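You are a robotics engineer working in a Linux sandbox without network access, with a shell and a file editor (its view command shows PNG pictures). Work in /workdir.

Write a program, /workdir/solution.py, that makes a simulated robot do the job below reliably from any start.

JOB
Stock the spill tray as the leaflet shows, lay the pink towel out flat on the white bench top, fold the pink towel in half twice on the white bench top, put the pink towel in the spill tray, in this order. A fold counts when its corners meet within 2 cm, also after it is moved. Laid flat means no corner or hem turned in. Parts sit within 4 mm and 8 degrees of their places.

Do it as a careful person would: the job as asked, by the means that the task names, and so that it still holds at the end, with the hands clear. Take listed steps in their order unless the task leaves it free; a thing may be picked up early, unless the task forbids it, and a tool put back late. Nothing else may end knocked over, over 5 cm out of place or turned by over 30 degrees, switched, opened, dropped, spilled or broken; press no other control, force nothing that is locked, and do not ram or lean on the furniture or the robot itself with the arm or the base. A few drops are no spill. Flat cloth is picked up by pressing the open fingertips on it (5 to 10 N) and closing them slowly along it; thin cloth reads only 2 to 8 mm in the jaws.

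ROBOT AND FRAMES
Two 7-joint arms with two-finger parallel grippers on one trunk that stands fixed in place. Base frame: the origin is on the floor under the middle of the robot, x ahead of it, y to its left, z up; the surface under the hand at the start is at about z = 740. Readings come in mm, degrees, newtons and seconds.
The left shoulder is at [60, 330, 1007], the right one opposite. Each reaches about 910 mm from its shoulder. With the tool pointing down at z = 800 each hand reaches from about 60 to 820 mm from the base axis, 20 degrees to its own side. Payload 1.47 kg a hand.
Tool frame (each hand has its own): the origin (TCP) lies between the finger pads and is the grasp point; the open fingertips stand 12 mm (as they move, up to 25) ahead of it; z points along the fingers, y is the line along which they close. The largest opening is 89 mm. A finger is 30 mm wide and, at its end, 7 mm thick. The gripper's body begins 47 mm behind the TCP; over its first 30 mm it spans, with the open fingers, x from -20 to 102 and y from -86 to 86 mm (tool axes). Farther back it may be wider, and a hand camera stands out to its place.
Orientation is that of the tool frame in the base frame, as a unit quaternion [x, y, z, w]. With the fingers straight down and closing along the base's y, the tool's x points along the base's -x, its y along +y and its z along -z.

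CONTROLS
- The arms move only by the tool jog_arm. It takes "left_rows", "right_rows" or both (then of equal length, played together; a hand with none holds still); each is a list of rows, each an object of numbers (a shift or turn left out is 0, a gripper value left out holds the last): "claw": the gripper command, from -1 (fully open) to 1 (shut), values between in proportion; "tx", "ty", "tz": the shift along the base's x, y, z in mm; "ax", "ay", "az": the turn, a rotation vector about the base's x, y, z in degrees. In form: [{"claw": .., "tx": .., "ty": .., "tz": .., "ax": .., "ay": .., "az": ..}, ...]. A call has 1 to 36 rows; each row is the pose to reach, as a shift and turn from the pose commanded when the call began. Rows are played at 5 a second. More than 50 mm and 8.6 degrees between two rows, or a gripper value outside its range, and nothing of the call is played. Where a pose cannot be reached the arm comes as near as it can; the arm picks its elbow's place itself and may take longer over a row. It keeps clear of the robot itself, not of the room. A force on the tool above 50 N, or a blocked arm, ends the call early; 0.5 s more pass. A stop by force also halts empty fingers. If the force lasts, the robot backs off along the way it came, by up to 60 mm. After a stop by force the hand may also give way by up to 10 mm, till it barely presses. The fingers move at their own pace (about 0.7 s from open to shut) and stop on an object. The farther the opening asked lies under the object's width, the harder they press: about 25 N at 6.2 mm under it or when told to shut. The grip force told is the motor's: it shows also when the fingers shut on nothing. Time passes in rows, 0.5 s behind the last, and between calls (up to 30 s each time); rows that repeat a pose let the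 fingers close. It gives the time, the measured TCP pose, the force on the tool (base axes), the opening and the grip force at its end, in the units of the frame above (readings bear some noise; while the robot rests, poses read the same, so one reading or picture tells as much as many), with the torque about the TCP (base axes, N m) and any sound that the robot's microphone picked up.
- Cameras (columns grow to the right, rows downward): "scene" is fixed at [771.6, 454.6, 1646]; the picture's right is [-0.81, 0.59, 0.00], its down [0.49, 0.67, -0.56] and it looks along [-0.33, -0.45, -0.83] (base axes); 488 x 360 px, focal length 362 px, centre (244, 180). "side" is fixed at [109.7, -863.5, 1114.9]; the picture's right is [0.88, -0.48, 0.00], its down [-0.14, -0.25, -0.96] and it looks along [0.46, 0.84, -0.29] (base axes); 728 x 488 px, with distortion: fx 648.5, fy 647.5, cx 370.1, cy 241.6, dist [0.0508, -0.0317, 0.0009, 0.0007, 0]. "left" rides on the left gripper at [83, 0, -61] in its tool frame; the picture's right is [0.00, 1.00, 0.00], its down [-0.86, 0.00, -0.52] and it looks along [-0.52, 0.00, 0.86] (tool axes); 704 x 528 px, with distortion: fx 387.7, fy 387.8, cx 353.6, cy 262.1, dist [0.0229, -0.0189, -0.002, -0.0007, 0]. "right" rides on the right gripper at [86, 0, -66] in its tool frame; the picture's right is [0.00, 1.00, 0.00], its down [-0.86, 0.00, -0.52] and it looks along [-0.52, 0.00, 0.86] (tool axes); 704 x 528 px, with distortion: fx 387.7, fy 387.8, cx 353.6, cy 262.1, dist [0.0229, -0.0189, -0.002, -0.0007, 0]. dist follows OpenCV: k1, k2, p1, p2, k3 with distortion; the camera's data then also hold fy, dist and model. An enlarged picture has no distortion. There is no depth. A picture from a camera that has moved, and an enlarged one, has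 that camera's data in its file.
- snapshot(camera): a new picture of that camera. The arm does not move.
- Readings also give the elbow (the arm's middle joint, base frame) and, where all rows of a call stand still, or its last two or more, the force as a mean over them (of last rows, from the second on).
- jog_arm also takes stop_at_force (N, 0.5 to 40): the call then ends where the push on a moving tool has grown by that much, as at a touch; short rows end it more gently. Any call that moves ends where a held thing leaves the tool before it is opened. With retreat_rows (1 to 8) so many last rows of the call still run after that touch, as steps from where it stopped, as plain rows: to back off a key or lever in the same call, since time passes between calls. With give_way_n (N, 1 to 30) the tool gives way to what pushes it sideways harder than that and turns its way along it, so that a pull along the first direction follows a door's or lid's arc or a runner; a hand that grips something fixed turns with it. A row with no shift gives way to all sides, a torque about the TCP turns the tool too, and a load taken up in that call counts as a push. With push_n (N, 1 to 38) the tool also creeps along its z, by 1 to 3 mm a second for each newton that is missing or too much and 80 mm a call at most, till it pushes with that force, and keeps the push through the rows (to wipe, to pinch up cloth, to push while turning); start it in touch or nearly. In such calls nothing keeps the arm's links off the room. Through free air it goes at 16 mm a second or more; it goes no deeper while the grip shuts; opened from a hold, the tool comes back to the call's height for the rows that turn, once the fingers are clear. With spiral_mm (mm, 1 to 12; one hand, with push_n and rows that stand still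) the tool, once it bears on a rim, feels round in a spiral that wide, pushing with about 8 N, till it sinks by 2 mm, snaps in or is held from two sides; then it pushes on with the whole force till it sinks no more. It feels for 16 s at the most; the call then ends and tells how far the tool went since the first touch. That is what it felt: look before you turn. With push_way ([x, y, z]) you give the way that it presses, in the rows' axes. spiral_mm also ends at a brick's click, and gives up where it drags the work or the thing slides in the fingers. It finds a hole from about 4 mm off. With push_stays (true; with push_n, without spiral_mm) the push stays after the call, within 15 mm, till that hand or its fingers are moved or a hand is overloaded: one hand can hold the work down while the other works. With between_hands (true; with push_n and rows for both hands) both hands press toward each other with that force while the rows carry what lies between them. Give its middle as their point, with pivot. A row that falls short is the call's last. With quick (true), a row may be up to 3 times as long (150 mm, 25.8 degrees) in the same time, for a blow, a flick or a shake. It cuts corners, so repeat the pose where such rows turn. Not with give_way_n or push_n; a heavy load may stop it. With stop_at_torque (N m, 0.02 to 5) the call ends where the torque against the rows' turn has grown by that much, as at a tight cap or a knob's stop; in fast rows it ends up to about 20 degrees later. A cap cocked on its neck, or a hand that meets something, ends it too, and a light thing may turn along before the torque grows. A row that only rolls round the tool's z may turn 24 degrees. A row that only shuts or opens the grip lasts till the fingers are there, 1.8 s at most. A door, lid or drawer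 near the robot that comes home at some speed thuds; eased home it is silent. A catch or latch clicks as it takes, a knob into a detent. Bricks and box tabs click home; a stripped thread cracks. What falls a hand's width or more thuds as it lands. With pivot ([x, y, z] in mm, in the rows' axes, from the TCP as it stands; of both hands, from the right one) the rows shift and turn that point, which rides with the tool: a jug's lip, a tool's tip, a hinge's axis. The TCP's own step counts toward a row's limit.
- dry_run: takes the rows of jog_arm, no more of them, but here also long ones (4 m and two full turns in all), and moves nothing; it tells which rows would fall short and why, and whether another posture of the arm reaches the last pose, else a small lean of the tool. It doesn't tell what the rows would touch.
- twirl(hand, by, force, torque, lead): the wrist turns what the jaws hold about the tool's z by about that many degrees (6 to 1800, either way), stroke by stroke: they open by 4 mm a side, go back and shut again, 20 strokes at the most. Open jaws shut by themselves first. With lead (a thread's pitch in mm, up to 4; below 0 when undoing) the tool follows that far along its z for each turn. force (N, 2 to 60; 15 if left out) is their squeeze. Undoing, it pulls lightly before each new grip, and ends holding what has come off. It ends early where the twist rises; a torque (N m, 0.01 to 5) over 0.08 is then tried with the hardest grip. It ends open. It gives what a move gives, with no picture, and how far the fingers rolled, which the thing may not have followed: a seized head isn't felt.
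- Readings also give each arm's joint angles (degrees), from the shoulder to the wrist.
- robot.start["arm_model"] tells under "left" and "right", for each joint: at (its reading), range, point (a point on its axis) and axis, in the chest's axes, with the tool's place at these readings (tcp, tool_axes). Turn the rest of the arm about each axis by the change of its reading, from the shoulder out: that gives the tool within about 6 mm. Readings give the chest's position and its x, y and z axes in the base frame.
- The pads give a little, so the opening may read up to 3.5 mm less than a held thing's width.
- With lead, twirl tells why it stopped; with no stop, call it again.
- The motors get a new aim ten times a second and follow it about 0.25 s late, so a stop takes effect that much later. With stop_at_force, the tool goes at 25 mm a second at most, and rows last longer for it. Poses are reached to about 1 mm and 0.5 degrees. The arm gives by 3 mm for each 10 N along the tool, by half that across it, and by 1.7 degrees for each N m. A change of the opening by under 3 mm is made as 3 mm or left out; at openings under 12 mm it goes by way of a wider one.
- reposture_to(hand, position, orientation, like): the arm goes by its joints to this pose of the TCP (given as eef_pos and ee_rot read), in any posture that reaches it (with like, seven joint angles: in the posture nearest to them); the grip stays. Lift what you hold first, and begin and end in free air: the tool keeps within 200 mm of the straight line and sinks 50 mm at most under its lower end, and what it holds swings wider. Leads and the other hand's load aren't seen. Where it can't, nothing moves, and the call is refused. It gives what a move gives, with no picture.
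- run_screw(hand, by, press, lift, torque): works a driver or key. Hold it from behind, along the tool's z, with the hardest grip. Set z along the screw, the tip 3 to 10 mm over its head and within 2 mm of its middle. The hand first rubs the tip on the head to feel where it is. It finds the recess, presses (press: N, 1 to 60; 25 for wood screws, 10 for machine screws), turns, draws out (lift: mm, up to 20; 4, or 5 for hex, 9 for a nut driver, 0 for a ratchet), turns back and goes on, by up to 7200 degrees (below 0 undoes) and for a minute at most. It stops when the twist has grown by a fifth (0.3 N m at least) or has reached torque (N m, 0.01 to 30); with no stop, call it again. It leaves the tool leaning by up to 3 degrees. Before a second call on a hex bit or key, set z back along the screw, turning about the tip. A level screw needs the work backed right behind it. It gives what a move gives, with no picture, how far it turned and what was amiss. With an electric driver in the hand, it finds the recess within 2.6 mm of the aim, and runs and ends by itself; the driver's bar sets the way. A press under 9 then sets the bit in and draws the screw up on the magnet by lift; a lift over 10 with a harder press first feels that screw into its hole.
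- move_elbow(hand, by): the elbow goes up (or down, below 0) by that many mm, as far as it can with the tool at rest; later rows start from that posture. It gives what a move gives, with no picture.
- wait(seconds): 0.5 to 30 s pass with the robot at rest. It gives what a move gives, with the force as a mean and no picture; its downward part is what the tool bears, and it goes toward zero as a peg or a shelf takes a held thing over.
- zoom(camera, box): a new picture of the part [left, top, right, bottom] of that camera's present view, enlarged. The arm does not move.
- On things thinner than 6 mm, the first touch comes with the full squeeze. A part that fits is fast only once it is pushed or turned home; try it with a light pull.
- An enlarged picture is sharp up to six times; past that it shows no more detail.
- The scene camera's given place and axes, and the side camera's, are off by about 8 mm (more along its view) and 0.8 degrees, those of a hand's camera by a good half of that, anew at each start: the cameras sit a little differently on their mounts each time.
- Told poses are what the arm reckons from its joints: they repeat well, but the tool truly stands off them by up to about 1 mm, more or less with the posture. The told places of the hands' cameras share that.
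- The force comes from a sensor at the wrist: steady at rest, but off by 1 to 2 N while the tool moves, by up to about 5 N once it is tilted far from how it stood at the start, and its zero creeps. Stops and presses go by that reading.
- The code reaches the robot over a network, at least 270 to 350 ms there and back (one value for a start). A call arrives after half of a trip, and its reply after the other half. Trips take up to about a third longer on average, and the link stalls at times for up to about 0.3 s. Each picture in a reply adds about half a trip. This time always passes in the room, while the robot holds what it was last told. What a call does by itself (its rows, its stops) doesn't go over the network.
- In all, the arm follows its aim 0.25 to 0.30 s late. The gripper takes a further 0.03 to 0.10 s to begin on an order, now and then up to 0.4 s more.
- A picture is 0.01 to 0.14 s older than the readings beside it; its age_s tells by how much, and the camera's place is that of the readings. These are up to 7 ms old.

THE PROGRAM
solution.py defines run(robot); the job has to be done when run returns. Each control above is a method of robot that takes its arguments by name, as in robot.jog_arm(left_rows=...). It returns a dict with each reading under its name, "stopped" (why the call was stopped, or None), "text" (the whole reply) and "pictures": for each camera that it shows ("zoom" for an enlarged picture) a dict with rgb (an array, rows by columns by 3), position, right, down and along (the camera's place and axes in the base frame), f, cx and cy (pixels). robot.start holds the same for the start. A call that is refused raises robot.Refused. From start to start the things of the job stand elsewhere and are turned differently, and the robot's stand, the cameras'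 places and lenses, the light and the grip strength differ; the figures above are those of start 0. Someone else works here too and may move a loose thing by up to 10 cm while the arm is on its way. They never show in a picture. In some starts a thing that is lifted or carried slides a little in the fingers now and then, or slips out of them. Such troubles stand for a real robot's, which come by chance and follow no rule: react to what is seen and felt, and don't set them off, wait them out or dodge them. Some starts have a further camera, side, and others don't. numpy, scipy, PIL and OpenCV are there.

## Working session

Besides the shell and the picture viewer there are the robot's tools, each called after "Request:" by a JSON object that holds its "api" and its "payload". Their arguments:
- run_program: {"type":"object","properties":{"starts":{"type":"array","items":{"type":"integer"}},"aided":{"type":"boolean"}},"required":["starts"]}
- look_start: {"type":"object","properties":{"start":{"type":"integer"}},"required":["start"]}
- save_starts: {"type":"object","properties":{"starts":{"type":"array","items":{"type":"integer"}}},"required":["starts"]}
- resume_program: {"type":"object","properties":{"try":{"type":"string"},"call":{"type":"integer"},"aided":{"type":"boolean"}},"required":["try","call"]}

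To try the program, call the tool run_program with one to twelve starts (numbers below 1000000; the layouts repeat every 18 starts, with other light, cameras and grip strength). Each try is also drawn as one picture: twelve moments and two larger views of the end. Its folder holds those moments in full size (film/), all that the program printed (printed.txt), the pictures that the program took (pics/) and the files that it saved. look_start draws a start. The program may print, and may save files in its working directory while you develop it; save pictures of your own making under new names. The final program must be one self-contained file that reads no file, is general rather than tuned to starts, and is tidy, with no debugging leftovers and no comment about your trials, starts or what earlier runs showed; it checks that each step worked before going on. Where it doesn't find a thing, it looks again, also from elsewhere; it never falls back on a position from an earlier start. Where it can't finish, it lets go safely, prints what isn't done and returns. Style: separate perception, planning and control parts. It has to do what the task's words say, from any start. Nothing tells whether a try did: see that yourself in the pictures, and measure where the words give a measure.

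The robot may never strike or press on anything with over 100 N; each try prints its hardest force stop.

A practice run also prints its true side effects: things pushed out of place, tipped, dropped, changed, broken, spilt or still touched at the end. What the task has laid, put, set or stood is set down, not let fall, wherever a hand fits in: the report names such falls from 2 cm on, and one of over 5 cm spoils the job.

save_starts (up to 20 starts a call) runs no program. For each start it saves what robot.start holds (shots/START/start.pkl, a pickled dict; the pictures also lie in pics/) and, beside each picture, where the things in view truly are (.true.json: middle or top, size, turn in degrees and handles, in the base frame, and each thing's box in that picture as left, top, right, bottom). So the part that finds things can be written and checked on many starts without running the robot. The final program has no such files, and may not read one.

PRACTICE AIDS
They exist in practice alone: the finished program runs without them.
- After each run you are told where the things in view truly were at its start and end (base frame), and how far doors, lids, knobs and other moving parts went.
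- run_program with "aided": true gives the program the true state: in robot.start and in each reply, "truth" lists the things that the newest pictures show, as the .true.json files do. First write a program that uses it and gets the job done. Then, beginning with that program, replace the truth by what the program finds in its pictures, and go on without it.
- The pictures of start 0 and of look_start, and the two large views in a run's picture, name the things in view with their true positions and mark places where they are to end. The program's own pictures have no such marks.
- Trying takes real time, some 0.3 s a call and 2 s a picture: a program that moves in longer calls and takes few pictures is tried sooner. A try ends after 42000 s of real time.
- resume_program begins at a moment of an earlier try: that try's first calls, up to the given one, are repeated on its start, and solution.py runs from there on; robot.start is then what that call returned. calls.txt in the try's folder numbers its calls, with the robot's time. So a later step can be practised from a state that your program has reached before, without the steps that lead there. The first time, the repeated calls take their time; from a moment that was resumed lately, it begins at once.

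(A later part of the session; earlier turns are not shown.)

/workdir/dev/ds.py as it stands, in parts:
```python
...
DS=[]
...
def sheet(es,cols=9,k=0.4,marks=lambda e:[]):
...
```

```bash
cd /workdir && cat src/m_control.py src/p_bench.py && cat dev/x_spy.py dev/x_towel.py dev/x_all.py dev/ds.py dev/mkset.py
```

```text
# ======================================================================================
# Control
# ======================================================================================

FULL_OPENING = 89.0
ROWS_PER_SECOND = 5.0
ROWS_PER_CALL = 36
TURN_PER_ROW = 8.0
TURN_PER_CALL = 140.0
FELL_SHORT = "the arm fell short"


def claw_for(opening):
    return float(np.clip(1 - 2 * opening / FULL_OPENING, -1, 1))


class Rig:
    """The robot's arms, grippers and cameras, in terms of poses and views."""

    def __init__(self, robot):
        self.robot = robot
        self.reading = robot.start
        self.mounts = {hand: np.zeros(6) for hand in HANDS}
        self.whites = {}

    def call(self, control, **arguments):
        reply = getattr(self.robot, control)(**arguments)
        if "left_eef_pos" in reply:
            self.reading = reply
        return reply

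    def pose(self, hand):
        pos = np.array(self.reading[f"{hand}_eef_pos"], float)
        axes = Rotation.from_quat(self.reading[f"{hand}_ee_rot"]).as_matrix()
        forearm = bearing(pos - self.reading[f"{hand}_elbow"])
        wound = forearm + SIDE[hand] * (self.reading[f"{hand}_joint angles"][6] + 180.0)
        return Pose.from_axes(pos, axes, wound)

    def opening(self, hand):
        return self.reading[f"{hand}_opening"]

    def is_gripping(self, hand):
        return self.reading[f"{hand}_gripper_force"] > 5 and self.opening(hand) > 1

    def force(self, hand):
        return np.array(self.reading.get(f"{hand}_mean force", self.reading[f"{hand}_ft_force"]), float)

    def look(self, camera):
        picture = self.call("snapshot", camera=camera)["pictures"][camera]
        white = self.whites.setdefault(camera, white_of(picture["rgb"]))
        if camera in HANDS:
            return View(picture, white, self.mounts[camera], self.pose(camera), self.opening(camera))
        return View(picture, white)

    @staticmethod
    def row(start, pose, opening=None):
        turn = np.degrees(Rotation.from_matrix(pose.axes @ start.axes.T).as_rotvec())
        row = dict(zip(("tx", "ty", "tz", "ax", "ay", "az"), map(float, np.append(pose.pos - start.pos, turn))))
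        if opening is not None:
            row["claw"] = claw_for(opening)
        return row

    def follow(self, paths, speed=220.0, openings=None, **options):
        """Take one or both hands through their waypoints, in step. Returns why it stopped early, or None."""
        openings = openings or {}
        last = {hand: self.pose(hand) for hand in paths}
        steps = []
        for waypoints in zip(*paths.values()):
            goal = dict(zip(paths, waypoints))
            count = max(rows_between(last[hand], goal[hand], speed) for hand in paths)
            steps += [{h: last[h].toward(goal[h], (k + 1) / count) for h in paths} for k in range(count)]
            last = goal
        while steps:
            start = {hand: self.pose(hand) for hand in paths}
            count = 1
            while count < min(len(steps), ROWS_PER_CALL) and all(
                    turn_between(start[h], steps[count][h]) < TURN_PER_CALL for h in paths):
                count += 1
            rows = {f"{h}_rows": [self.row(start[h], step[h], openings.get(h)) for step in steps[:count]]
                    for h in paths}
            stopped = self.call("jog_arm", **rows, **options)["stopped"]
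            if stopped:
                return stopped
            if not all(self.is_at(hand, steps[count - 1][hand], 12.0) for hand in paths):
                return FELL_SHORT
            steps = steps[count:]
        return None

    def move(self, hand, *waypoints, opening=None, **options):
        return self.follow({hand: waypoints}, openings={hand: opening}, **options)

    def play(self, paths, openings, repeat=1):
        """Go through poses that lie close together, each with its own opening and for so many rows."""
        self.call("jog_arm", **{f"{hand}_rows": [self.row(self.pose(hand), pose, opening)
                                                 for pose, opening in zip(poses, openings) for _ in range(repeat)]
                                for hand, poses in paths.items()})

    def settle(self, hand, pose, tolerance=0.4):
        """Go the last little way to a pose."""
        for _ in range(2):
            if norm(self.pose(hand).pos - pose.pos) > tolerance:
                self.move(hand, pose, pose)

    def is_at(self, hand, pose, tolerance=6.0):
        now = self.pose(hand)
        return norm(now.pos - pose.pos) < tolerance and turn_between(now, pose) < 4

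    def grip(self, openings):
        self.call("jog_arm", **{f"{hand}_rows": [{"claw": claw_for(opening)}] * 2 for hand, opening in openings.items()})

    def open_slowly(self, hands, opening):
        self.call("jog_arm", **{f"{hand}_rows": [{"claw": claw_for(step)} for step in np.linspace(
            min(self.opening(hand) + 10, opening), opening, 5)] for hand in hands})

    def press(self, hands, openings, push, drifts=None):
        """Keep these hands pushing along their fingers while they go through the openings.
        A hand's drift is its level shift for each millimetre that it has opened."""
        def row(hand, opening):
            shift = max(opening - self.opening(hand), 0.0) * drifts[hand] if drifts else np.zeros(2)
            return {"claw": claw_for(opening), "tx": float(shift[0]), "ty": float(shift[1])}

        self.call("jog_arm", push_n=push, **{f"{hand}_rows": [row(hand, step) for step in openings] for hand in hands})

    def hold_down(self, hand, push):
        """Press along the fingers, and keep pressing till the hand is moved."""
        self.call("jog_arm", push_n=push, push_stays=True, **{f"{hand}_rows": [{"tz": 0.0}] * 10})

    def reposture(self, hand, pose, elbow_out=False):
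        """Go by the joints, into the posture with the elbow up and the forearm untwisted; or with the elbow a little
        to the side, from where the arm can stretch across the bench without the shoulder coming to its stop."""
        outward = bearing(pose.pos - SHOULDER[hand])
        like = np.array([-SIDE[hand] * outward, -15, 0, 110, 0, 85, SIDE[hand] * (pose.yaw - outward) - 180])
        if elbow_out:
            like += [-75, 35, 80, 0, -20, 0, 15]
        try:
            self.call("reposture_to", hand=hand, position=[float(v) for v in pose.pos], like=[float(v) for v in like],
                      orientation=[float(v) for v in Rotation.from_matrix(pose.axes).as_quat()])
        except self.robot.Refused:
            self.move(hand, pose)


def rows_between(first, second, speed):
    turns = Rotation.from_matrix([first.toward(second, share).axes for share in np.linspace(0, 1, 13)])
    fastest = 12 * np.degrees((turns[1:] * turns[:-1].inv()).magnitude().max())
    return int(np.ceil(max(norm(second.pos - first.pos) * ROWS_PER_SECOND / speed, fastest / TURN_PER_ROW, 1.0)))


# ======================================================================================
# The job: getting about and looking round
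# ======================================================================================

def parking(hand):
    return Pose(np.array([340.0, 480.0 * SIDE[hand], HIGH_Z]), 200.0 * SIDE[hand])


class Worker:
    """Joins the rig and what is known of the bench."""

    def __init__(self, robot):
        self.rig = Rig(robot)
        self.world = World()

    def go(self, hand, goal, opening=None, load=None, but=()):
        """Take a hand to a pose, clear of all that is known. Returns why it stopped early, or None."""
        self.park(OTHER[hand])
        if load is None and self.rig.pose(hand).pos[2] > HIGH_Z - 10:
            self.swing_over(hand, goal)
        for last_try in (False, True):
            waypoints = route(hand, self.rig.pose(hand), goal, self.world, max(opening or 0.0, self.rig.opening(hand)),
                              load, but)
            stopped = self.rig.move(hand, *waypoints, opening=opening, speed=220.0 if load is None else 110.0)
            if stopped != FELL_SHORT or last_try:
                return stopped
            self.swing_over(hand, goal)

    def swing_over(self, hand, goal, elbow_out=False):
        """Come to high above a pose, in the arm's easiest posture."""
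        self.rise(hand)
        self.rig.reposture(hand, drawn_in(hand, goal.at_z(max(HIGH_Z, goal.pos[2]))), elbow_out)

    def rise(self, hand):
        pose = self.rig.pose(hand)
        if pose.pos[2] < HIGH_Z - 10:
            self.rig.move(hand, drawn_in(hand, pose.at_z(min(pose.pos[2] + 100, HIGH_Z))),
                          drawn_in(hand, pose.at_z(HIGH_Z)))

    def park(self, hand):
        if not self.rig.is_at(hand, parking(hand)):
            self.rise(hand)
            self.rig.reposture(hand, parking(hand))

    def look_from_above(self, hand, pose):
        self.park(OTHER[hand])
        self.rise(hand)
        if self.rig.is_at(hand, parking(hand)) or self.rig.move(hand, pose, opening=FULL_OPENING):
            self.rig.reposture(hand, pose)
        if self.rig.opening(hand) < FULL_OPENING - 5:
            self.rig.grip({hand: FULL_OPENING})
        return self.rig.look(hand)

    def find_tray(self):
        """The tray's rough place, seen from above; the scene camera tells where to look first."""
        hint = self.world.tray or spot_tray(self.rig.look("scene"))
        spots = ([hint.xy] if hint else []) + [np.array([480.0, y]) for y in (-300.0, -30.0, -560.0)]
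        for _ in range(7):
            xy = spots.pop(0) if spots else np.array([480.0, -300.0])
            middle = at_height(xy, TRAY_TOP)
            view = self.look_from_above("right", viewing("right", middle, 430, middle_yaw("right", middle), slant=25))
            tray = spot_tray(view)
            if tray is not None and norm(tray.xy - xy) < 50:
                return fit_tray([view], tray, hiding=replace(self.world, tray=tray).stocked_solids())[0]
            if tray is not None:
                spots.insert(0, tray.xy)
        raise Trouble("the tray was not found")

    def calibrate_right(self):
        """See the tray from all round with the right hand, which gives its place and the camera's mount."""
        for _ in range(3):
            tray = self.find_tray()
            middle = at_height(tray.xy, TRAY_TOP)
            views = [self.look_from_above("right", viewing("right", middle, height,
                                                           middle_yaw("right", middle) + turn, aside, slant))
                     for turn, height, aside, slant in ((-125, 420, 110, 20), (-45, 350, -90, 18),
                                                        (45, 430, -120, 24), (125, 350, 90, 18))]
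            places = [place for place in (spot_tray(view, tray) for view in views) if place is not None]
            if len(places) < 3:
                continue
            rough = Place(np.median([p.xy for p in places], 0),
                          tray.yaw + np.median([wrap(p.yaw - tray.yaw) for p in places]))
            tray, mount, share = fit_tray(views, rough, free_mount=True)
            if share > 0.5:
                self.world.tray, self.rig.mounts["right"] = tray, mount
                return views
        raise Trouble("the tray could not be measured")

    def calibrate_left(self):
        """The left camera's mount, from the tray's known place."""
        middle = at_height(self.world.tray.xy, TRAY_TOP)
        views = [self.look_from_above("left", aiming("left", middle + shift, middle, twist, slant))
                 for shift, twist, slant in (([-30, 260, 330], 22, 20), ([-90, 170, 290], -22, 20))]
        rough = spot_tray(views[-1], self.world.tray)
        if rough is not None and norm(rough.xy - self.world.tray.xy) < 22:
            _, mount, share = fit_tray(views, self.world.tray, place_doubt=0.0, free_mount=True)
            if share > 0.45:
                self.rig.mounts["left"] = mount
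                return views
        return None

    def survey(self):
        """Calibrate the hand cameras and find everything on the bench."""
        for hand in HANDS:
            self.park(hand)
        for _ in range(3):
            views = self.calibrate_right()
            more = self.calibrate_left()
            if more:
                break
        else:
            raise Trouble("the left camera could not be calibrated")
        views += more + self.sweep("left") + [self.rig.look("scene")]
        self.world.leaflet = spot_leaflet(views, self.world.tray)
        self.world.front_x = spot_front_edge(views[:-1], self.world.tray)
        if self.world.leaflet is None or self.world.front_x is None:
            raise Trouble("the leaflet or the bench's edge was not found")
        self.note_things(views)

    def sweep(self, hand):
        """Pictures of a hand's half of the bench."""
        views = []
        for y in (170.0, 460.0):
            pos = np.array([540.0, SIDE[hand] * y, 1130.0])
            views.append(self.look_from_above(hand, drawn_in(hand, Pose(pos, SIDE[hand] * 270.0))))
        return views

    def note_things(self, views, items=KIT, fallen=False):
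        """Take the towel and these items to be where most of the pictures agree that they are."""
        world = self.world
        cloths = [cloth for cloth in map(spot_cloth, views) if cloth is not None and cloth.is_whole]
        if cloths:
            world.towel = hull_of(cloths[0].outline)
        for item in items:
            votes = [(score ** 3 * (1.0 if view.hand_pose else 0.5), index, frame) for index, view in enumerate(views)
                     for score, frame in spot_item(view, item, world.levels_at, fallen)[:3] if score > 0.55]
            support = [weight + sum({i: w for w, i, f in reversed(votes) if norm(f.pos - frame.pos) < 40}.values())
                       for weight, _, frame in votes]
            if votes:
                world.loose[item] = votes[int(np.argmax(support))][2]

import pickle, time, traceback
np.set_printoptions(suppress=True, linewidth=200, precision=1)
class Spy:
    """Development wrapper: keeps the truth and the pictures."""
    def __init__(self, robot):
        self._r=robot; self.start=robot.start; self.Refused=robot.Refused; self.T={}; self.n=0; self.data=[]; self.reading=robot.start; self.rig=None; self.real={}; self.t0=time.time()
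        self._note(robot.start)
    def _note(self,r):
        for t in r.get('truth',[]):
            if 'centre' in t: self.T[t['name']]=t
    def __getattr__(self,name):
        def f(**k):
            t0=time.time(); r=getattr(self._r,name)(**k); self.n+=1; self._note(r); self.real[name]=self.real.get(name,0)+time.time()-t0
            if 'left_eef_pos' in r: self.reading=r
            if r.get('stopped'): print('  [%d] stopped: %s'%(self.n,r['stopped'][:90]))
            for c,p in r.get('pictures',{}).items():
                cam=k.get('camera',c)
                self.data.append(dict(tag=str(self.n),cam=cam,pic=p,truth=r.get('truth',[]),white=None if self.rig is None else self.rig.whites.get(cam),mount=None if self.rig is None or cam not in HANDS else self.rig.mounts[cam].copy(),reading={a:b for a,b in self.reading.items() if a not in('pictures','truth','text')}))
            return r
        return f
    def dump(self): print('REAL',round(time.time()-self.t0),{k:round(v) for k,v in self.real.items()},len(self.data),'pics'); pickle.dump(self.data,open('data.pkl','wb'))
    def err(self,name,place,period=360):
        t=self.T.get(name)
        return None if t is None or place is None else '%s %.1f z%d tilt%d'%((place.xy-t['centre'][:2]).round(1),wrap(place.yaw-t['yaw'],period),t['foot_top_z'][0],t['tilt'])
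    def ferr(self,item,f):
        t=self.T.get(item.name)
        return None if t is None or f is None else '%s %.1f %s | z%d tilt%d'%((item_middle(item,f)-t['centre']).round(1),0 if item.is_round else wrap(f.yaw-t['yaw'],90),'up' if f.is_upright else 'LYING %d'%f.yaw,t['foot_top_z'][0],t['tilt'])
def trace(spy,obj,name,show=lambda r,*a,**k:r):
    f=getattr(obj,name) if not isinstance(obj,dict) else obj[name]
    def g(*a,**k):
        r=f(*a,**k); print('  [%d t%d] %s'%(spy.n,spy.reading['time'],name),show(r,*a,**k)); return r
    if isinstance(obj,dict): obj[name]=g
    else: setattr(obj,name,g)
def trace_stock(spy,w,st):
    def inh(it):
        t=spy.T.get(it.name); return t and ((w.rig.pose('right').to_local(t['centre'])-[0,0,it.grip_height-it.height/2]).round(1),t['tilt'])
    trace(spy,st,'measure',lambda r,h,it:(h,it.name[:8],spy.ferr(it,r)))
    trace(spy,st,'search',lambda r,it:spy.ferr(it,w.world.loose.get(it)))
    trace(spy,st,'take',lambda r,it,g,fp:(g.hand,r is not None,'lean',round(norm(g.pose.lean)),fp))
    trace(spy,st,'relay',lambda r,it,g:spy.ferr(it,w.world.loose.get(it)))
    trace(spy,st,'as_held',lambda r,it,g:((r.held.pos-g.held.pos).round(1),'true',inh(it)))
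    trace(spy,st,'insert',lambda r,it,g:(r,(w.rig.pose('right').pos-pocket_pose(w.world,it).pos).round(1)))
    trace(spy,st.seat.__func__.__globals__,'refine_tray',lambda r,*a:spy.err('spill tray',r))
    trace(spy,st.seat.__func__.__globals__,'fit_tray',lambda r,*a,**k:round(float(r[2]),2))
    trace(spy,st,'make_room')
    f=w.rig.follow
    def follow(paths,*a,**k):
        r=f(paths,*a,**k)
        if r==FELL_SHORT: print('  [%d] FELL SHORT'%spy.n,{h:(w.rig.pose(h).pos.round(),p[-1].pos.round(),round(p[-1].yaw),w.rig.reading[h+'_joint angles']) for h,p in paths.items()},[b for a,b in w.rig.reading.items() if 'reach' in a])
        return r
    w.rig.follow=follow
def do_stock(spy,w):
    st=Stocker(w); trace_stock(spy,w,st)
    w.survey()
    print('mounts',{h:w.rig.mounts[h].round(2).tolist() for h in HANDS},'tray',spy.err('spill tray',w.world.tray),'leaf',spy.err('leaflet',w.world.leaflet),w.world.front_x,w.rig.reading['time'])
    for it,p in w.world.loose.items(): print('  ',it.name,spy.ferr(it,p))
    for it in KIT:
        st.stock(it); print('STOCKED',it.name,spy.ferr(it,w.world.pocket(it)),w.rig.reading['time'],spy.n)
    print('STATE',[[*map(float,p.xy.round(1)),round(float(p.yaw),1)] for p in (w.world.tray,w.world.leaflet)]+[w.world.front_x,[w.rig.mounts[h].round(2).tolist() for h in HANDS],[[round(float(x),3) for x in w.rig.whites[h]] for h in HANDS]])
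def corners(spy): return np.array(spy.T['pink towel']['own_corners']) if 'pink towel' in spy.T else np.zeros((4,3))
def tinfo(spy):
    t=spy.T.get('pink towel')
    if not t: return ''
    c=corners(spy); d=np.linalg.norm(c[:,None,:2]-c[None,:,:2],axis=2)
    return 'open %.2f top %d z%s d01,12,23,30,02,13 %s'%(t['lies_open'],t['top_z'],(c[:,2]-743).astype(int).tolist(),[int(d[a,b]) for a,b in((0,1),(1,2),(2,3),(3,0),(0,2),(1,3))])
def rel(spy,way):
    """folded once: top corner minus bottom corner (out, along +y), near -y first; twice: L2..L4 minus L1 (out, toward the loose edge)"""
    c=corners(spy); A=np.array([way,across(way)]).T
    if np.ptp(c[:,:2]@A,axis=0).max()<120:
        order=ORDER or list(np.argsort(c[:,2])); c=c[order]; A[:,1]*=np.sign((c[:,:2].mean(0)-spy.T['pink towel']['centre'][:2])@A[:,1])
        d=np.linalg.norm(c[:,None,:2]-c[None,:,:2],axis=2).max()
        return ' REL %s z%s max %d'%(((c[1:,:2]-c[0,:2])@A).round().astype(int).tolist(),(c[:,2]-c[0,2]).astype(int).tolist(),d)
    A[:,1]*=np.sign(A[1,1]); i=np.argsort(c[:,1]); r=[sorted(i[k:k+2],key=lambda j:BOTTOM.index(j) if BOTTOM else c[j,2]) for k in(0,2)]
    ORDER[:]=[r[1][0],r[1][1],r[0][1],r[0][0]]
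    return ' REL %s'%np.array([(c[b,:2]-c[a,:2])@A for a,b in r]).round().astype(int).tolist()
ORDER=[]; BOTTOM=[]
def which(spy,xy):
    d=np.linalg.norm(corners(spy)[:,:2]-xy[:2],axis=1); return '%d@%d'%(d.argmin(),d.min())
def trace_towel(spy,w,f):
    H=f.hands; G=f.finish.__func__.__globals__
    inwell=lambda r:outside_by(w.world.well,r.middle)[0]<0
    def obs(r,folds=0,*a):
        if folds==0: BOTTOM[:]=list(np.argsort(-corners(spy)[:,0]))
        c=r.corners(); sides=np.linalg.norm(np.roll(c,-1,0)-c,axis=1)
        return 'f%d cover %.2f mid %s ang %d sides %s mis %s dbt %s | %s'%(folds,r.cover,r.middle.astype(int),wrap(bearing(c[1]-c[0])-90,180),sides.round().astype(int),np.array(r.misfit(TOWEL_SHAPES[folds][0])).round().astype(int),np.sort([t.doubt for t in r.tips()])[:4].max(initial=0).round(1),tinfo(spy)[:18 if folds else 999]+(rel(spy,-f.fold_faces)+(' well %.0f %s'%(outside_by(w.world.well,r.outline).max(),(w.world.tray.to_local(r.middle)-WELL_CENTRE).round()) if inwell(r) else '') if folds else ''))
    trace(spy,H,'observe',obs)
    g=H.take
    def take(cloth,poses,pinch):
        tags={h:which(spy,p.pos) for h,p in poses.items()}; print('[%d] AIM'%spy.n,[p.pos[:2].round().tolist() for p in poses.values()])
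        try: r=g(cloth,poses,pinch)
        except Mishap: print('  [%d] take FAILED'%spy.n,tags,{h:w.rig.pose(h).pos.round() for h in poses}); raise
        print('  [%d] take'%spy.n,tags,{h[0]:(r[h].astype(int).tolist(),w.rig.opening(h)) for h in poses}); return r
    H.take=take
    p0=w.rig.press
    def press(hands,*a):
        p0(hands,*a)
        if min(w.rig.opening(h) for h in hands)<3 or len(hands)==1: print('  [%d] press'%spy.n,{h[0]:(w.rig.opening(h),w.rig.pose(h).pos[2],w.rig.force(h)[2]) for h in hands})
    w.rig.press=press
    trace(spy,H,'stretch',lambda r,room,hold,span:('span',round(r),'side',hold.side))
    pl=w.rig.play
    def play(paths,ops,**k):
        pl(paths,ops,**k)
        if ops[-1]==0: print('  [%d] scoop'%spy.n,{h[0]:(w.rig.opening(h),round(w.rig.force(h)[2],1)) for h in paths})
    w.rig.play=play
    trace(spy,H,'let_go',lambda r,*a:'')
    trace(spy,f,'shake_out',lambda r,*a:''); trace(spy,f,'recover',lambda r,*a:'')
    c0=H.carry
    def carry(paths,*a):
        try: c0(paths,*a)
        except Mishap: print('  [%d] carry LOST'%spy.n,{h[0]:(w.rig.opening(h),w.rig.pose(h).pos.round(),p[-1].pos.round()) for h,p in paths.items()}); raise
    H.carry=carry
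def do_towel(spy,w,more=lambda *a:0):
    f=Folder(w); trace_towel(spy,w,f); G=f.finish.__func__.__globals__; G['MOST_GOES']=15
    more(spy,w,f); p0=f.put_in_tray
    def put(*a):
        r=p0(*a)
        if r: f.spread=lambda *a:1/0
        return r
    f.put_in_tray=put
    f.finish(); print('DONE',spy.n,tinfo(spy))
def snap(rig,point,half=110,cams=('side','scene')):
    for cam in cams:
        if cam not in FIXED:
            try: FIXED[cam]=View(rig.robot._r.snapshot(camera=cam)['pictures'][cam],np.ones(3))
            except Exception: FIXED[cam]=None
        v=FIXED[cam]
        if v is None: continue
        px=v.project(np.array(point,float)); r=half/v.pixel_size(point); h,w_=v.rgb.shape[:2]
        box=[max(px[0]-r*1.3,0),max(px[1]-r,0),min(px[0]+r*1.3,w_),min(px[1]+r,h)]
        if box[2]-box[0]>10 and box[3]-box[1]>10: rig.call('zoom',camera=cam,box=[int(b) for b in box]); return
FIXED={}
def stats(spy,w,f):
    rig=w.rig; H=f.hands; S={}
    def local(sp):
        c=corners(spy)[ORDER]; A=np.array([sp.way,across(sp.way)]).T; return ((c[:,:2]-sp.pos[:2])@A).round().astype(int).tolist()
    trace(spy,H,'follow_end',lambda r,cloth,sp:(r.round().tolist(),local(sp.shifted(r))[:2]))
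    c0=H.carry
    def carry(paths,*a):
        if f.folds==1 and len(paths.get('right',[]))==len(TURN_OVER):
            c0({h:p[:3] for h,p in paths.items()},*a); rig.look('right'); rig.look('left'); c0({h:p[3:] for h,p in paths.items()},*a)
        else: c0(paths,*a)
    H.carry=carry
    l0=H.let_go
    def let_go(sp,*a):
        if f.folds: rig.look('right'); held=local(sp['right'])
        l0(sp,*a)
        if f.folds: rig.look('right'); print('   held',held,'laid',local(sp['right']))
    H.let_go=let_go
def run(robot):
    import sys; sys.stdout=open('log.txt','w',buffering=1)
    spy=Spy(robot); w=Worker(spy); spy.rig=w.rig
    try:
        do_stock(spy,w); print('TOWEL from',spy.n); spy.data=[]; do_towel(spy,w,stats)
        for h in HANDS: w.park(h)
    except Exception: traceback.print_exc(file=sys.stdout)
    spy.dump()
import sys,os; os.chdir('/workdir')
exec(open('dev/l.py').read())
DS=[]
for f in sorted(glob.glob('dev/sets/*.pkl')):
    for e in pickle.load(open(f,'rb')):
        e['pic']['rgb']=cv2.imdecode(e['pic']['rgb'],1)[...,::-1].copy(); e['view']=dview(e,e['mount']); e['cloth']=spot_cloth(e['view'])
        e['C']=np.array(tdict(e['truth'])['pink towel']['own_corners']); e['name']=e['run'].split('start')[1]+':'+e['tag']; DS.append(e)
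def label(e,t):
    k=np.linalg.norm(e['C'][:,:2]-t.xy,axis=1); return int(k.argmin()) if k.min()<14 else -1
def sheet(es,cols=9,k=0.4,marks=lambda e:[]):
    ims=[]
    for e in es:
        v=e['view']; m=e['cloth'].middle; S=260; g=np.arange(-S,S,1/k); X,Y=np.meshgrid(-g,-g,indexing='ij')
        im=sample(v.rgb,v.project(np.stack([X+m[0],Y+m[1],np.full(X.shape,746.)],-1)))[...,::-1]; im=np.clip((im.astype(float)-40)*1.35,0,255).astype(np.uint8)
        px=lambda p:(int((m[1]-p[1]+S)*k),int((m[0]-p[0]+S)*k))
        for i,c in enumerate(e['C']): cv2.circle(im,px(c),2,(255,0,0),-1); cv2.putText(im,str(i),px(c),0,0.45,(255,0,0),1)
        for q in marks(e): cv2.drawMarker(im,px(q),(0,160,0),cv2.MARKER_CROSS,12,2)
        cv2.putText(im,e['name']+' '+e.get('note',''),(3,14),0,0.5,(0,110,255),2); ims.append(im)
    ims+=[np.zeros_like(ims[0])]*(-len(ims)%cols); cv2.imwrite('view/a.png',np.vstack([np.hstack(ims[i:i+cols]) for i in range(0,len(ims),cols)]))
"""collect the unfolded observations of runs into dev/sets/<batch>.pkl (small)"""
import sys,os; os.chdir('/workdir'); pats=sys.argv[1:]
exec(open('dev/l.py').read()); os.makedirs('dev/sets',exist_ok=True)
for run in sorted(r for p in pats for r in glob.glob('runs/'+p)):
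    d=pickle.load(open(run+'/data.pkl','rb')); log=open(run+'/log.txt').read(); out=[]; last=log.find('TOWEL from')
    for m in re.finditer(r'\[(\d+) t\d+\] observe f0',log):
        n=int(m[1]); e=dict([x for x in d if int(x['tag'])<=n][-1]); before=log[last:m.start()]; last=m.end()
        sp=re.findall(r"'span', (\d+)",before)
        e['how']='trail' if 'shake_out' in before or 'recover' in before else 's'+sp[-1] if sp else 'start'
        e['pic']=dict(e['pic'],rgb=cv2.imencode('.jpg',e['pic']['rgb'][...,::-1],[1,97,cv2.IMWRITE_JPEG_SAMPLING_FACTOR,cv2.IMWRITE_JPEG_SAMPLING_FACTOR_444])[1]); e['run']=run; out.append(e)
    pickle.dump(out,open('dev/sets/'+run[5:]+'.pkl','wb'))
```

```bash
cd /workdir && cat src/a_geometry.py && sed -n 1,140p src/h_plan.py
```

```text
"""Stock the spill tray, spread the pink towel, fold it twice and put it in the tray.

Parts: geometry, perception, planning, control, and the job that ties them together.
Units are mm, degrees and newtons, in the robot's base frame.
"""
import itertools
from dataclasses import dataclass, field, replace

import cv2
import numpy as np
from scipy import ndimage
from scipy.optimize import least_squares
from scipy.spatial import ConvexHull, cKDTree
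from scipy.spatial.transform import Rotation

# ======================================================================================
# Geometry
# ======================================================================================

BENCH_Z = 740.0
HANDS = ("left", "right")
SIDE = {"left": 1.0, "right": -1.0}
OTHER = {"left": "right", "right": "left"}
FINGERS_DOWN = np.diag([-1.0, 1.0, -1.0])
UP = np.array([0.0, 0.0, 1.0])


class Trouble(Exception):
    """A step could not be done."""


def heading(degrees):
    return np.array([np.cos(np.radians(degrees)), np.sin(np.radians(degrees))])


def bearing(vector):
    return float(np.degrees(np.arctan2(vector[1], vector[0])))


def wrap(angle, period=360.0):
    return (angle + period / 2) % period - period / 2


def norm(vector):
    return float(np.linalg.norm(vector))


def unit(vector):
    return np.asarray(vector, float) / max(norm(vector), 1e-9)


def across(vector):
    return np.array([-vector[1], vector[0]])


def turn2(degrees):
    c, s = heading(degrees)
    return np.array([[c, -s], [s, c]])


def turn3(rotvec_degrees):
    return Rotation.from_rotvec(np.radians(rotvec_degrees)).as_matrix()


def turn_onto(first, second):
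    """The smallest turn that takes one direction onto another."""
    axis = np.cross(first, second)
    return turn3(unit(axis) * np.degrees(np.arctan2(norm(axis), first @ second)))


def at_height(xy, z):
    """Plane points, one or many, raised to the height z."""
    xy = np.asarray(xy, float)[..., :2]
    return np.concatenate([xy, np.broadcast_to(np.asarray(z, float)[..., None], xy.shape[:-1] + (1,))], -1)


def rectangle(size, centre=(0.0, 0.0)):
    return np.array([[-1, -1], [1, -1], [1, 1], [-1, 1]]) * np.asarray(size, float) / 2 + centre


def circle(diameter, centre=(0.0, 0.0), count=32):
    return heading(np.arange(count) * 360.0 / count).T * diameter / 2 + centre


def outside_by(polygon, points):
    """Signed distance of plane points from a convex, anticlockwise polygon (below 0 inside)."""
    points = np.atleast_2d(points)[:, :2]
    edges = np.roll(polygon, -1, 0) - polygon
    offsets = points[:, None] - polygon[None]
    share = np.clip((offsets * edges).sum(-1) / np.maximum((edges ** 2).sum(-1), 1e-9), 0, 1)
    distance = np.linalg.norm(offsets - share[..., None] * edges, axis=-1).min(1)
    inside = (edges[:, 0] * offsets[..., 1] - edges[:, 1] * offsets[..., 0] >= 0).all(1)
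    return np.where(inside, -distance, distance)


@dataclass(frozen=True)
class Place:
    """Where a thing stands on the bench."""
    xy: np.ndarray
    yaw: float = 0.0

    def to_base(self, local):
        local = np.asarray(local, float)
        return np.concatenate([local[..., :2] @ turn2(self.yaw).T + self.xy, local[..., 2:]], -1)

    def to_local(self, points):
        points = np.asarray(points, float)
        return np.concatenate([(points[..., :2] - self.xy) @ turn2(self.yaw), points[..., 2:]], -1)


class Rigid:
    """Something with a place, pos, and its own axes, the columns of axes."""

    def to_base(self, local):
        return np.asarray(local, float) @ self.axes.T + self.pos

    def to_local(self, points):
        return (np.asarray(points, float) - self.pos) @ self.axes

    def relative(self, frame):
        return Frame(self.to_local(frame.pos), self.axes.T @ frame.axes)

    def carrying(self, frame):
        return Frame(self.to_base(frame.pos), self.axes @ frame.axes)


@dataclass(frozen=True)
class Frame(Rigid):
    """An item's pose, in the base frame or a hand's: pos is its foot, and its z runs to its top."""
    pos: np.ndarray
    axes: np.ndarray

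    @property
    def is_upright(self):
        return self.axes[2, 2] > 0.9

    @property
    def yaw(self):
        return bearing(self.axes[:, 0 if self.is_upright else 2])


@dataclass(frozen=True)
class Pose(Rigid):
    """A hand's pose.

    yaw is the way its camera faces, counted without wrapping as the wrist winds up; lean is
    the level direction that the fingers are swung toward, its length being the angle.
    """
    pos: np.ndarray
    yaw: float
    lean: np.ndarray = field(default_factory=lambda: np.zeros(2))

    @property
    def axes(self):
        return turn3([self.lean[1], -self.lean[0], 0.0]) @ turn3(self.yaw * UP) @ FINGERS_DOWN

    @staticmethod
    def from_axes(pos, axes, near_yaw):
        fingers = axes[:, 2]
        lean = unit(fingers[:2]) * np.degrees(np.arctan2(norm(fingers[:2]), -fingers[2]))
        yaw = bearing(-(turn3([-lean[1], lean[0], 0.0]) @ axes)[:, 0])
        return Pose(np.array(pos, float), near_yaw + wrap(yaw - near_yaw), lean)

    def shifted(self, shift):
        return replace(self, pos=self.pos + np.append(shift, [0.0] * (3 - len(shift))))

    def at_z(self, z):
        return replace(self, pos=at_height(self.pos, z))

    def toward(self, other, share):
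        return Pose(self.pos + share * (other.pos - self.pos), self.yaw + share * (other.yaw - self.yaw),
                    self.lean + share * (other.lean - self.lean))


def turn_between(first, second):
    return float(np.hypot(second.yaw - first.yaw, norm(second.lean - first.lean)))


class View:
    """A picture with its camera's model. white is how that camera sees white, and mount is its error:
    a turn and a shift in its own axes."""

    def __init__(self, picture, white, mount=None, hand_pose=None, opening=None):
        self.rgb = np.ascontiguousarray(picture["rgb"], np.uint8)
        self.white, self.hand_pose, self.opening = white, hand_pose, opening
        self.told_axes = Rotation.from_matrix(
            np.array([picture["right"], picture["down"], picture["along"]], float).T).as_matrix()
        self.told_position = np.array(picture["position"], float)
        self.matrix = np.array([[picture["f"], 0, picture["cx"] - 0.5],
                                [0, picture.get("fy", picture["f"]), picture["cy"] - 0.5], [0, 0, 1.0]])
        self.distortion = np.array(picture.get("dist", np.zeros(5)), float)
        self.set_mount(np.zeros(6) if mount is None else mount)

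    def set_mount(self, mount):
        self.mount = np.array(mount, float)
        self.axes = self.told_axes @ turn3(mount[:3])
        self.position = self.told_position + self.told_axes @ mount[3:]

    def project(self, points):
        """Pixels of base points; points behind or far beside the camera land far outside the picture."""
        local = (np.asarray(points, float) - self.position) @ self.axes
        depth = np.maximum(local[..., 2], 1e-3)
        x, y = np.clip(local[..., 0] / depth, -20, 20), np.clip(local[..., 1] / depth, -20, 20)
        k1, k2, p1, p2, k3 = self.distortion
        r2 = np.minimum(x * x + y * y, 2.0)
        radial = 1 + r2 * (k1 + r2 * (k2 + r2 * k3))
        u = x * radial + 2 * p1 * x * y + p2 * (r2 + 2 * x * x)
        v = y * radial + 2 * p2 * x * y + p1 * (r2 + 2 * y * y)
        return np.stack([u, v], -1) * np.diag(self.matrix)[:2] + self.matrix[:2, 2]

    def rays(self, pixels):
        pixels = np.asarray(pixels, float)
        flat = cv2.undistortPoints(pixels.reshape(-1, 1, 2), self.matrix, self.distortion).reshape(pixels.shape)
        return at_height(flat, 1.0) @ self.axes.T

    def on_level(self, pixels, z):
        """Where the rays through these pixels meet the height z."""
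        rays = self.rays(pixels)
        return self.position + rays * ((z - self.position[2]) / np.minimum(rays[..., 2:], -1e-6))

    def shows(self, pixels, margin=2.0):
        rows, columns = self.rgb.shape[:2]
        return ((pixels[..., 0] >= margin) & (pixels[..., 0] <= columns - 1 - margin)
                & (pixels[..., 1] >= margin) & (pixels[..., 1] <= rows - 1 - margin))

    def pixel_size(self, point):
        """Millimetres that one pixel covers at this point."""
        return float((np.asarray(point) - self.position) @ self.axes[:, 2]) / self.matrix[0, 0]


def sample(image, pixels):
    """Image values between pixels, for an array of pixel places of shape (a, b, 2)."""
    return cv2.remap(image, pixels.astype(np.float32), None, cv2.INTER_LINEAR, borderMode=cv2.BORDER_CONSTANT)


# ======================================================================================
# Planning: what is where, reach and clearance
# ======================================================================================

SHOULDER = {hand: np.array([60.0, 330.0 * SIDE[hand], 1007.0]) for hand in HANDS}
ARM_SPAN = (150.0, 634.0)
WRIST_BEHIND_TCP, WRIST_OFFSET = 247.0, 76.0
CAMERA_IN_TOOL = np.array([85.0, 0.0, -63.0])
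HIGH_Z = 1100.0
ROOM_TO_SLIDE = 30.0


@dataclass
class World:
    """What is known of the things on the bench."""
    tray: Place = None
    leaflet: Place = None
    front_x: float = None
    towel: np.ndarray = None
    loose: dict = field(default_factory=dict)
    stocked: list = field(default_factory=list)

    @property
    def well(self):
        return self.tray.to_base(rectangle(WELL_SIZE, WELL_CENTRE))

    def pocket(self, item):
        """The item's pose when it is seated."""
        return Frame(self.tray.to_base([item.pocket_x, POCKET_Y, TRAY_FLOOR]), turn3(self.tray.yaw * UP))

    def stocked_solids(self):
        return [self.pocket(item).to_base(item_solid(item)) for item in self.stocked]

    def solids(self, but=(), towel=True, tray=True):
        found = [frame.to_base(item_solid(item)) for item, frame in self.loose.items() if item not in but]
        found += self.stocked_solids() + [self.leaflet.to_base(leaflet_solid())]
        if tray:
            found += tray_parts(self.tray)
        if towel and self.towel is not None:
            found.append(prism(self.towel, BENCH_Z, BENCH_Z + 60))
        return found

    def levels_at(self, xy):
        """The heights at which a thing about here could rest; none if it is off the bench or out of reach."""
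        if (xy[0] < self.front_x - 25 or min(norm(xy - SHOULDER[hand][:2]) for hand in HANDS) > 880
                or outside_by(rectangle(LEAFLET_FOOT), self.leaflet.to_local(xy))[0] < -15):
            return []
        on_tray = self.tray.to_local(xy)
        if outside_by(rectangle(TRAY_SIZE), on_tray)[0] < 0:
            return [TRAY_FLOOR] + [TRAY_TOP] * int(on_tray[1] > 35)
        if self.towel is not None and outside_by(self.towel, xy)[0] < -15:
            return [BENCH_Z, BENCH_Z + 20, BENCH_Z + 40]
        return [BENCH_Z]


class Obstacles:
    def __init__(self, solids):
        self.faces = [np.unique(ConvexHull(solid).equations.round(4), axis=0) for solid in solids]

    def gap(self, points):
        """The least distance from these points to any obstacle, or a little less."""
        points = np.reshape(points, (-1, 3))
        return min((float((points @ f[:, :3].T + f[:, 3]).max(1).min()) for f in self.faces), default=np.inf)


class Relief:
    """How high a point has to be, over each spot of the bench, to keep a margin from all that stands there."""

    def __init__(self, solids, margin=18.0):
        self.grid = LevelMap((-200, -1100), (1300, 1100), margin / 3)
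        self.tops = np.full(self.grid.points.shape[:2], BENCH_Z + margin)
        disc = cv2.getStructuringElement(cv2.MORPH_ELLIPSE, (7, 7))
        for solid in solids:
            near = cv2.dilate(self.grid.fill(hull_of(solid[:, :2])).astype(np.uint8), disc) > 0
            faces = ConvexHull(solid).equations
            faces = faces[faces[:, 2] > 0.1]
            tops = ((margin - faces[:, 3] - self.grid.points[near] @ faces[:, :2].T) / faces[:, 2]).min(1)
            self.tops[near] = np.maximum(self.tops[near], tops)

    def lift(self, points):
        """How far these points have to rise, all together, to be clear."""
        cells = np.clip(np.round(self.grid.to_cells(points)).astype(int), 0, np.array(self.tops.shape[::-1]) - 1)
        return float((self.tops[cells[..., 1], cells[..., 0]] - points[..., 2]).max())


def block(xs, ys, zs, spacing=15.0):
    axes = [np.linspace(low, high, int(np.ceil(abs(high - low) / spacing)) + 1) for low, high in (xs, ys, zs)]
    return np.stack(np.meshgrid(*axes), -1).reshape(-1, 3)


def hand_points(opening):
    """Points that fill a hand, in its tool frame."""
    half = opening / 2
    parts = [block((-20, 20), (-half - 42, half + 42), (-77, -47)), block((60, 104), (-24, 24), (-85, -47)),
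             block((-65, 65), (-65, 65), (-300, -90), 33.0)]
    for side in (-1, 1):
        parts.append(block((-15, 15), (side * half, side * (half + 11)), (-20, fingertip_lead(opening))))
        parts.append(block((-15, 15), (side * half, side * (half + 26)), (-47, -25)))
    return np.vstack(parts)


def in_reach(hand, pose):
    fingers = pose.axes[:, 2]
    to_shoulder = SHOULDER[hand] - (pose.pos - WRIST_BEHIND_TCP * fingers)
    along = to_shoulder @ fingers
    span = np.hypot(along, norm(to_shoulder - along * fingers) - WRIST_OFFSET)
    return ARM_SPAN[0] < span < ARM_SPAN[1]


def middle_yaw(hand, xy):
    """The yaw at which the wrist has the most play."""
    return bearing(np.asarray(xy)[:2] - SHOULDER[hand][:2]) + SIDE[hand] * 172.0


def wound(hand, xy, yaw):
    """This yaw as the wrist would count it at that place."""
    return middle_yaw(hand, xy) + wrap(yaw - middle_yaw(hand, xy))


def can_take(hand, pose):
    return in_reach(hand, pose) and abs(pose.yaw - middle_yaw(hand, pose.pos)) < 152.0


def route(hand, start, goal, world, opening, load=None, but=()):
    """Waypoints from one pose to another: up, across at the lowest clear height, and down.

    A load is kept high enough to slide in the fingers, over the bench, and round tall things if that is not far.
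    """
    relief = Relief(world.solids(but))
    shares = np.linspace(0, 1, 41)
    turned = [start.toward(goal, share).axes for share in shares]
    offsets = np.array([hand_points(opening) @ axes.T for axes in turned])
    if load is not None:
        offsets = np.hstack([offsets, [load @ axes.T - ROOM_TO_SLIDE * UP for axes in turned]])
    way = (goal.pos - start.pos)[:2]
    best = (np.inf, None)
    for aside in (0,) if load is None else (0, 50, -50, 100, -100, 160, -160, 220, -220):
        via = start.toward(goal, 0.5).shifted(aside * across(unit(way)))
        track = np.array([np.interp(shares, [0, 0.5, 1], [start.pos[k], via.pos[k], goal.pos[k]]) for k in (0, 1)]).T
```

```bash
cd /workdir && ls dev dev/sets | tr '\n' ' ' && grep -h "REAL\|TOWEL from" runs/070_*/log.txt | tr '\n' ' ' && cat dev/l.py dev/why.py dev/res.sh && sed -n 1,60p src/c_percept.py && nproc
```

```text
dev: build.sh cc.py common.py cover.py crop.py ds.py ed.py feas.py held.py l.py last.sh lay.py lg.sh m2.py m3.py mkset.py montage.py obs.py old_i_cloth_plan.py.txt old_r_towel.py.txt rcrop.py res.sh sets show.py sq.py t1.py t10.py t11.py t12.py t13.py t14.py t15.py t16.py t17.py t18.py t19.py t2.py t3.py t4.py t5.py t6.py t7.py t8.py t9.py tc.py tl.sh var.sh why.py x_all.py x_carry.py x_carry_old.py x_e1.py x_e2.py x_e3.py x_e4.py x_e5.py x_e6.py x_gather.py x_res.py x_spy.py x_stock.py x_towel.py x_tw.py x_var.py zooms.py  dev/sets: 070_start12.pkl 070_start13.pkl 070_start14.pkl 070_start15.pkl 070_start16.pkl 070_start17.pkl 070_start18.pkl 070_start19.pkl 070_start20.pkl 070_start21.pkl 070_start23.pkl 070_start8.pkl TOWEL from 179     do_stock(spy,w); print('TOWEL from',spy.n); spy.data=[]; do_towel(spy,w,stats) REAL 2431 {'jog_arm': 2289, 'reposture_to': 62, 'snapshot': 68} 34 pics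 TOWEL from 170     do_stock(spy,w); print('TOWEL from',spy.n); spy.data=[]; do_towel(spy,w,stats) REAL 2236 {'jog_arm': 2073, 'reposture_to': 82, 'snapshot': 65} 36 pics TOWEL from 184     do_stock(spy,w); print('TOWEL from',spy.n); spy.data=[]; do_towel(spy,w,stats) REAL 2298 {'jog_arm': 2132, 'reposture_to': 79, 'snapshot': 73} 38 pics TOWEL from 213     do_stock(spy,w); print('TOWEL from',spy.n); spy.data=[]; do_towel(spy,w,stats) REAL 2360 {'jog_arm': 2175, 'reposture_to': 90, 'snapshot': 78} 40 pics TOWEL from 204 REAL 2101 {'jog_arm': 1887, 'reposture_to': 99, 'snapshot': 97} 43 pics TOWEL from 198     do_stock(spy,w); print('TOWEL from',spy.n); spy.data=[]; do_towel(spy,w,stats) REAL 2250 {'jog_arm': 2062, 'reposture_to': 90, 'snapshot': 79} 42 pics TOWEL from 211     do_stock(spy,w); print('TOWEL from',spy.n); spy.data=[]; do_towel(spy,w,stats) REAL 2382 {'jog_arm': 2187, 'reposture_to': 98, 'snapshot': 79} 42 pics TOWEL from 197 REAL 977 {'jog_arm': 812, 'reposture_to': 77, 'snapshot': 72} 22 pics TOWEL from 208     do_stock(spy,w); print('TOWEL from',spy.n); spy.data=[]; do_towel(spy,w,stats) REAL 1957 {'jog_arm': 1794, 'reposture_to': 76, 'snapshot': 64} 28 pics TOWEL from 158     do_stock(spy,w); print('TOWEL from',spy.n); spy.data=[]; do_towel(spy,w,stats) REAL 2329 {'jog_arm': 2167, 'reposture_to': 84, 'snapshot': 64} 37 pics TOWEL from 172     do_stock(spy,w); print('TOWEL from',spy.n); spy.data=[]; do_towel(spy,w,stats) REAL 2253 {'jog_arm': 2083, 'reposture_to': 75, 'snapshot': 81} 45 pics TOWEL from 195 REAL 945 {'jog_arm': 788, 'reposture_to': 75, 'snapshot': 68} 21 pics sys_argv=None
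exec(open('/workdir/dev/t19.py').read().split("if len(sys.argv)")[0])
def get(run,n):
    run='runs/'+run; W=world_of(run); d=pickle.load(open(run+'/data.pkl','rb')); e=[x for x in d if int(x['tag'])<=n][-1]
    return W,Room(W),spot_cloth(dview(e,e['mount'])),np.array(tdict(e['truth'])['pink towel']['own_corners'])
import sys,os; os.chdir('/workdir'); pats=sys.argv[1:]
exec(open('dev/l.py').read())
def reasons(room,cloth,tips):
    spots = {hand: tip.xy + TIP_INSET * tip.inward for hand, tip in tips.items()}
    if not all(room.is_bare(s) for s in spots.values()): return 'notbare'
    between = spots["left"] - spots["right"]
    line = Line(at_height((spots["left"] + spots["right"]) / 2, TIP_PINCH.z), 90 + wrap(bearing(between) - 90), norm(between))
    side = body_side(cloth, spots["left"], spots["right"]); diagonals = {"right": 45 * side, "left": 180 - 45 * side}; out=[]
    if least_distance(*[np.linspace(SHOULDER[h][:2],spots[h],20) for h in HANDS])<ARMS_APART: return 'arms%d'%least_distance(*[np.linspace(SHOULDER[h][:2],spots[h],20) for h in HANDS])
    for poses in itertools.product(*(pinch_poses(hand, spots[hand], tips[hand].inward, TIP_PINCH) for hand in HANDS)):
        pinches = dict(zip(HANDS, poses))
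        hold = Hold(pinches, line, side, {hand: pose.yaw - line.way + wrap(line.way + diagonals[hand] - bearing(tips[hand].inward)) for hand, pose in pinches.items()})
        lines = hold.lifting(room) + [hanging(room, 420.0)]
        out.append('pinch' if not room.fits_pinch(pinches, TIP_PINCH) else 'lift' if not room.fits(hold.paths(lines), 10.0) else 'lay' if not all(laying(room, hold, span) for span in (230.0, 340.0, 450.0)) else 'OK')
    return ','.join(out) or 'reach'
def one(run):
    W=world_of(run); d=pickle.load(open(run+'/data.pkl','rb')); log=open(run+'/log.txt').read(); room=Room(W); res=[]
    for m in re.finditer(r'\[(\d+) t\d+\] observe f0.*\n(.*)',log):
        n=int(m[1])
        if 'AIM' in m[2]: continue
        e=[x for x in d if int(x['tag'])<=n][-1]; c=spot_cloth(dview(e,e['mount'])); C=np.array(tdict(e['truth'])['pink towel']['own_corners'])
        T={}
        for t in c.tips():
            k=np.linalg.norm(C[:,:2]-t.xy,axis=1)
            if k.min()<12 and np.sort(k)[1]>35: T[k.argmin()]=t
        for a in T:
            b=(a+1)%4
            if b in T:
                tips=sorted((T[a],T[b]),key=lambda t:-t.xy[1])
                res.append('%s:%d c%.2f %d-%d dbt %.1f %.1f d%d %s %s | %s'%(run.split('start')[1],n,c.cover,a,b,T[a].doubt,T[b].doubt,norm(T[a].xy-T[b].xy),np.array([t.xy for t in tips]).astype(int).tolist(),*[reasons(room,c,dict(zip(HANDS,o))) for o in (tips,tips[::-1])]))
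    return res
from multiprocessing import Pool
for r in Pool(4).map(one,sorted(r for p in pats for r in glob.glob('runs/'+p))): print(*r,sep='\n',end='\n' if r else '')
#!/bin/bash
# res.sh run "python lines to run with spy,w,rig,f"  -> builds a program that resumes with that run's known state
cd /workdir
{ echo "STATE=$(grep -h '^STATE' runs/$1/log.txt | head -1 | cut -c7-)"
cat <<'PY'
def run(robot):
    import sys; sys.stdout=open('log.txt','w',buffering=1)
    spy=Spy(robot); w=Worker(spy); spy.rig=rig=w.rig; print('STATE',STATE)
    w.world=World(Place(np.array(STATE[0][:2]),STATE[0][2]),Place(np.array(STATE[1][:2]),STATE[1][2]),STATE[2],None,{},list(KIT))
    rig.mounts.update({'left':np.array(STATE[3][0]),'right':np.array(STATE[3][1])})
    rig.whites.update({h:np.float32(x) for h,x in zip(HANDS,STATE[4])} if len(STATE)>4 else {})
    w.world.towel=rectangle((200,300),(STATE[2]+200,100))
    f=Folder(w); trace_towel(spy,w,f)
    try:
PY
echo "${2:-f.finish()}" | sed 's/^/        /'
cat <<'PY'
        print('DONE',spy.n,tinfo(spy))
    except Exception: traceback.print_exc(file=sys.stdout)
    spy.dump()
PY
} > dev/x_res.py
dev/build.sh dev/x_spy.py dev/x_towel.py dev/x_carry.py dev/x_res.py

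# ======================================================================================
# Perception: colours and edges
# ======================================================================================

def white_of(rgb):
    """A camera's colour cast, from a picture that shows much of the white bench."""
    some = np.asarray(rgb, np.float32)[::4, ::4].reshape(-1, 3)
    some = some[some.max(1) <= max(250, np.median(some.max(1)))]
    whites = some[some.min(1) >= np.percentile(some.min(1), 70)]
    return np.median(whites / whites.mean(1, keepdims=True), 0)


def colours(view):
    """The picture without its colour cast, as smoothed RGB and HSV arrays."""
    if not hasattr(view, "balanced"):
        view.balanced = cv2.GaussianBlur(view.rgb / view.white, (0, 0), 0.8)
        view.hsv = cv2.cvtColor(view.balanced / 255, cv2.COLOR_RGB2HSV)
    return view.balanced, view.hsv


def tint_mask(view, tint):
    hue, saturation, value = cv2.split(colours(view)[1])
    return (np.abs(wrap(hue - tint.hue)) < tint.spread) & (saturation > tint.least_saturation) & (value > 0.14)


def tint_strength(view, tint):
    """How much of this hue each pixel holds; 0 for all greys."""
    weights = np.cos(np.radians(tint.hue - np.array([0.0, 120.0, 240.0]))) * 2 / 3
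    return colours(view)[0] @ weights.astype(np.float32)


def brightness(view):
    return colours(view)[0] @ np.array([0.45, 0.45, 0.1], np.float32)


def hull_of(points):
    return cv2.convexHull(np.asarray(points, np.float32))[:, 0].astype(float)


def area_of(outline):
    return float(cv2.contourArea(np.asarray(outline, np.float32)))


def silhouette(view, solid):
    return hull_of(view.project(solid))


def covered_by(view, solids, grow=0):
    """The pixels that these convex solids cover."""
    mask = np.zeros(view.rgb.shape[:2], np.uint8)
    for solid in solids:
        if ((solid - view.position) @ view.axes[:, 2]).min() > 0:
            cv2.fillConvexPoly(mask, np.round(silhouette(view, solid)).astype(np.int32), 1)
    return cv2.dilate(mask, np.ones((2 * grow + 1,) * 2)) > 0


def finger_mask(view):
    """The pixels that a hand's own fingers cover."""
    if not hasattr(view, "fingers"):
2
```

```bash
cd /workdir && cat > /tmp/t.py <<'E'
exec(open('/workdir/dev/ds.py').read())
print(len(DS))
es=[e for e in DS if e['how']=='start']
print(len(es)); sheet(es[-24:],cols=6,k=0.5)
E
python /tmp/t.py
```

```text
141
12
```

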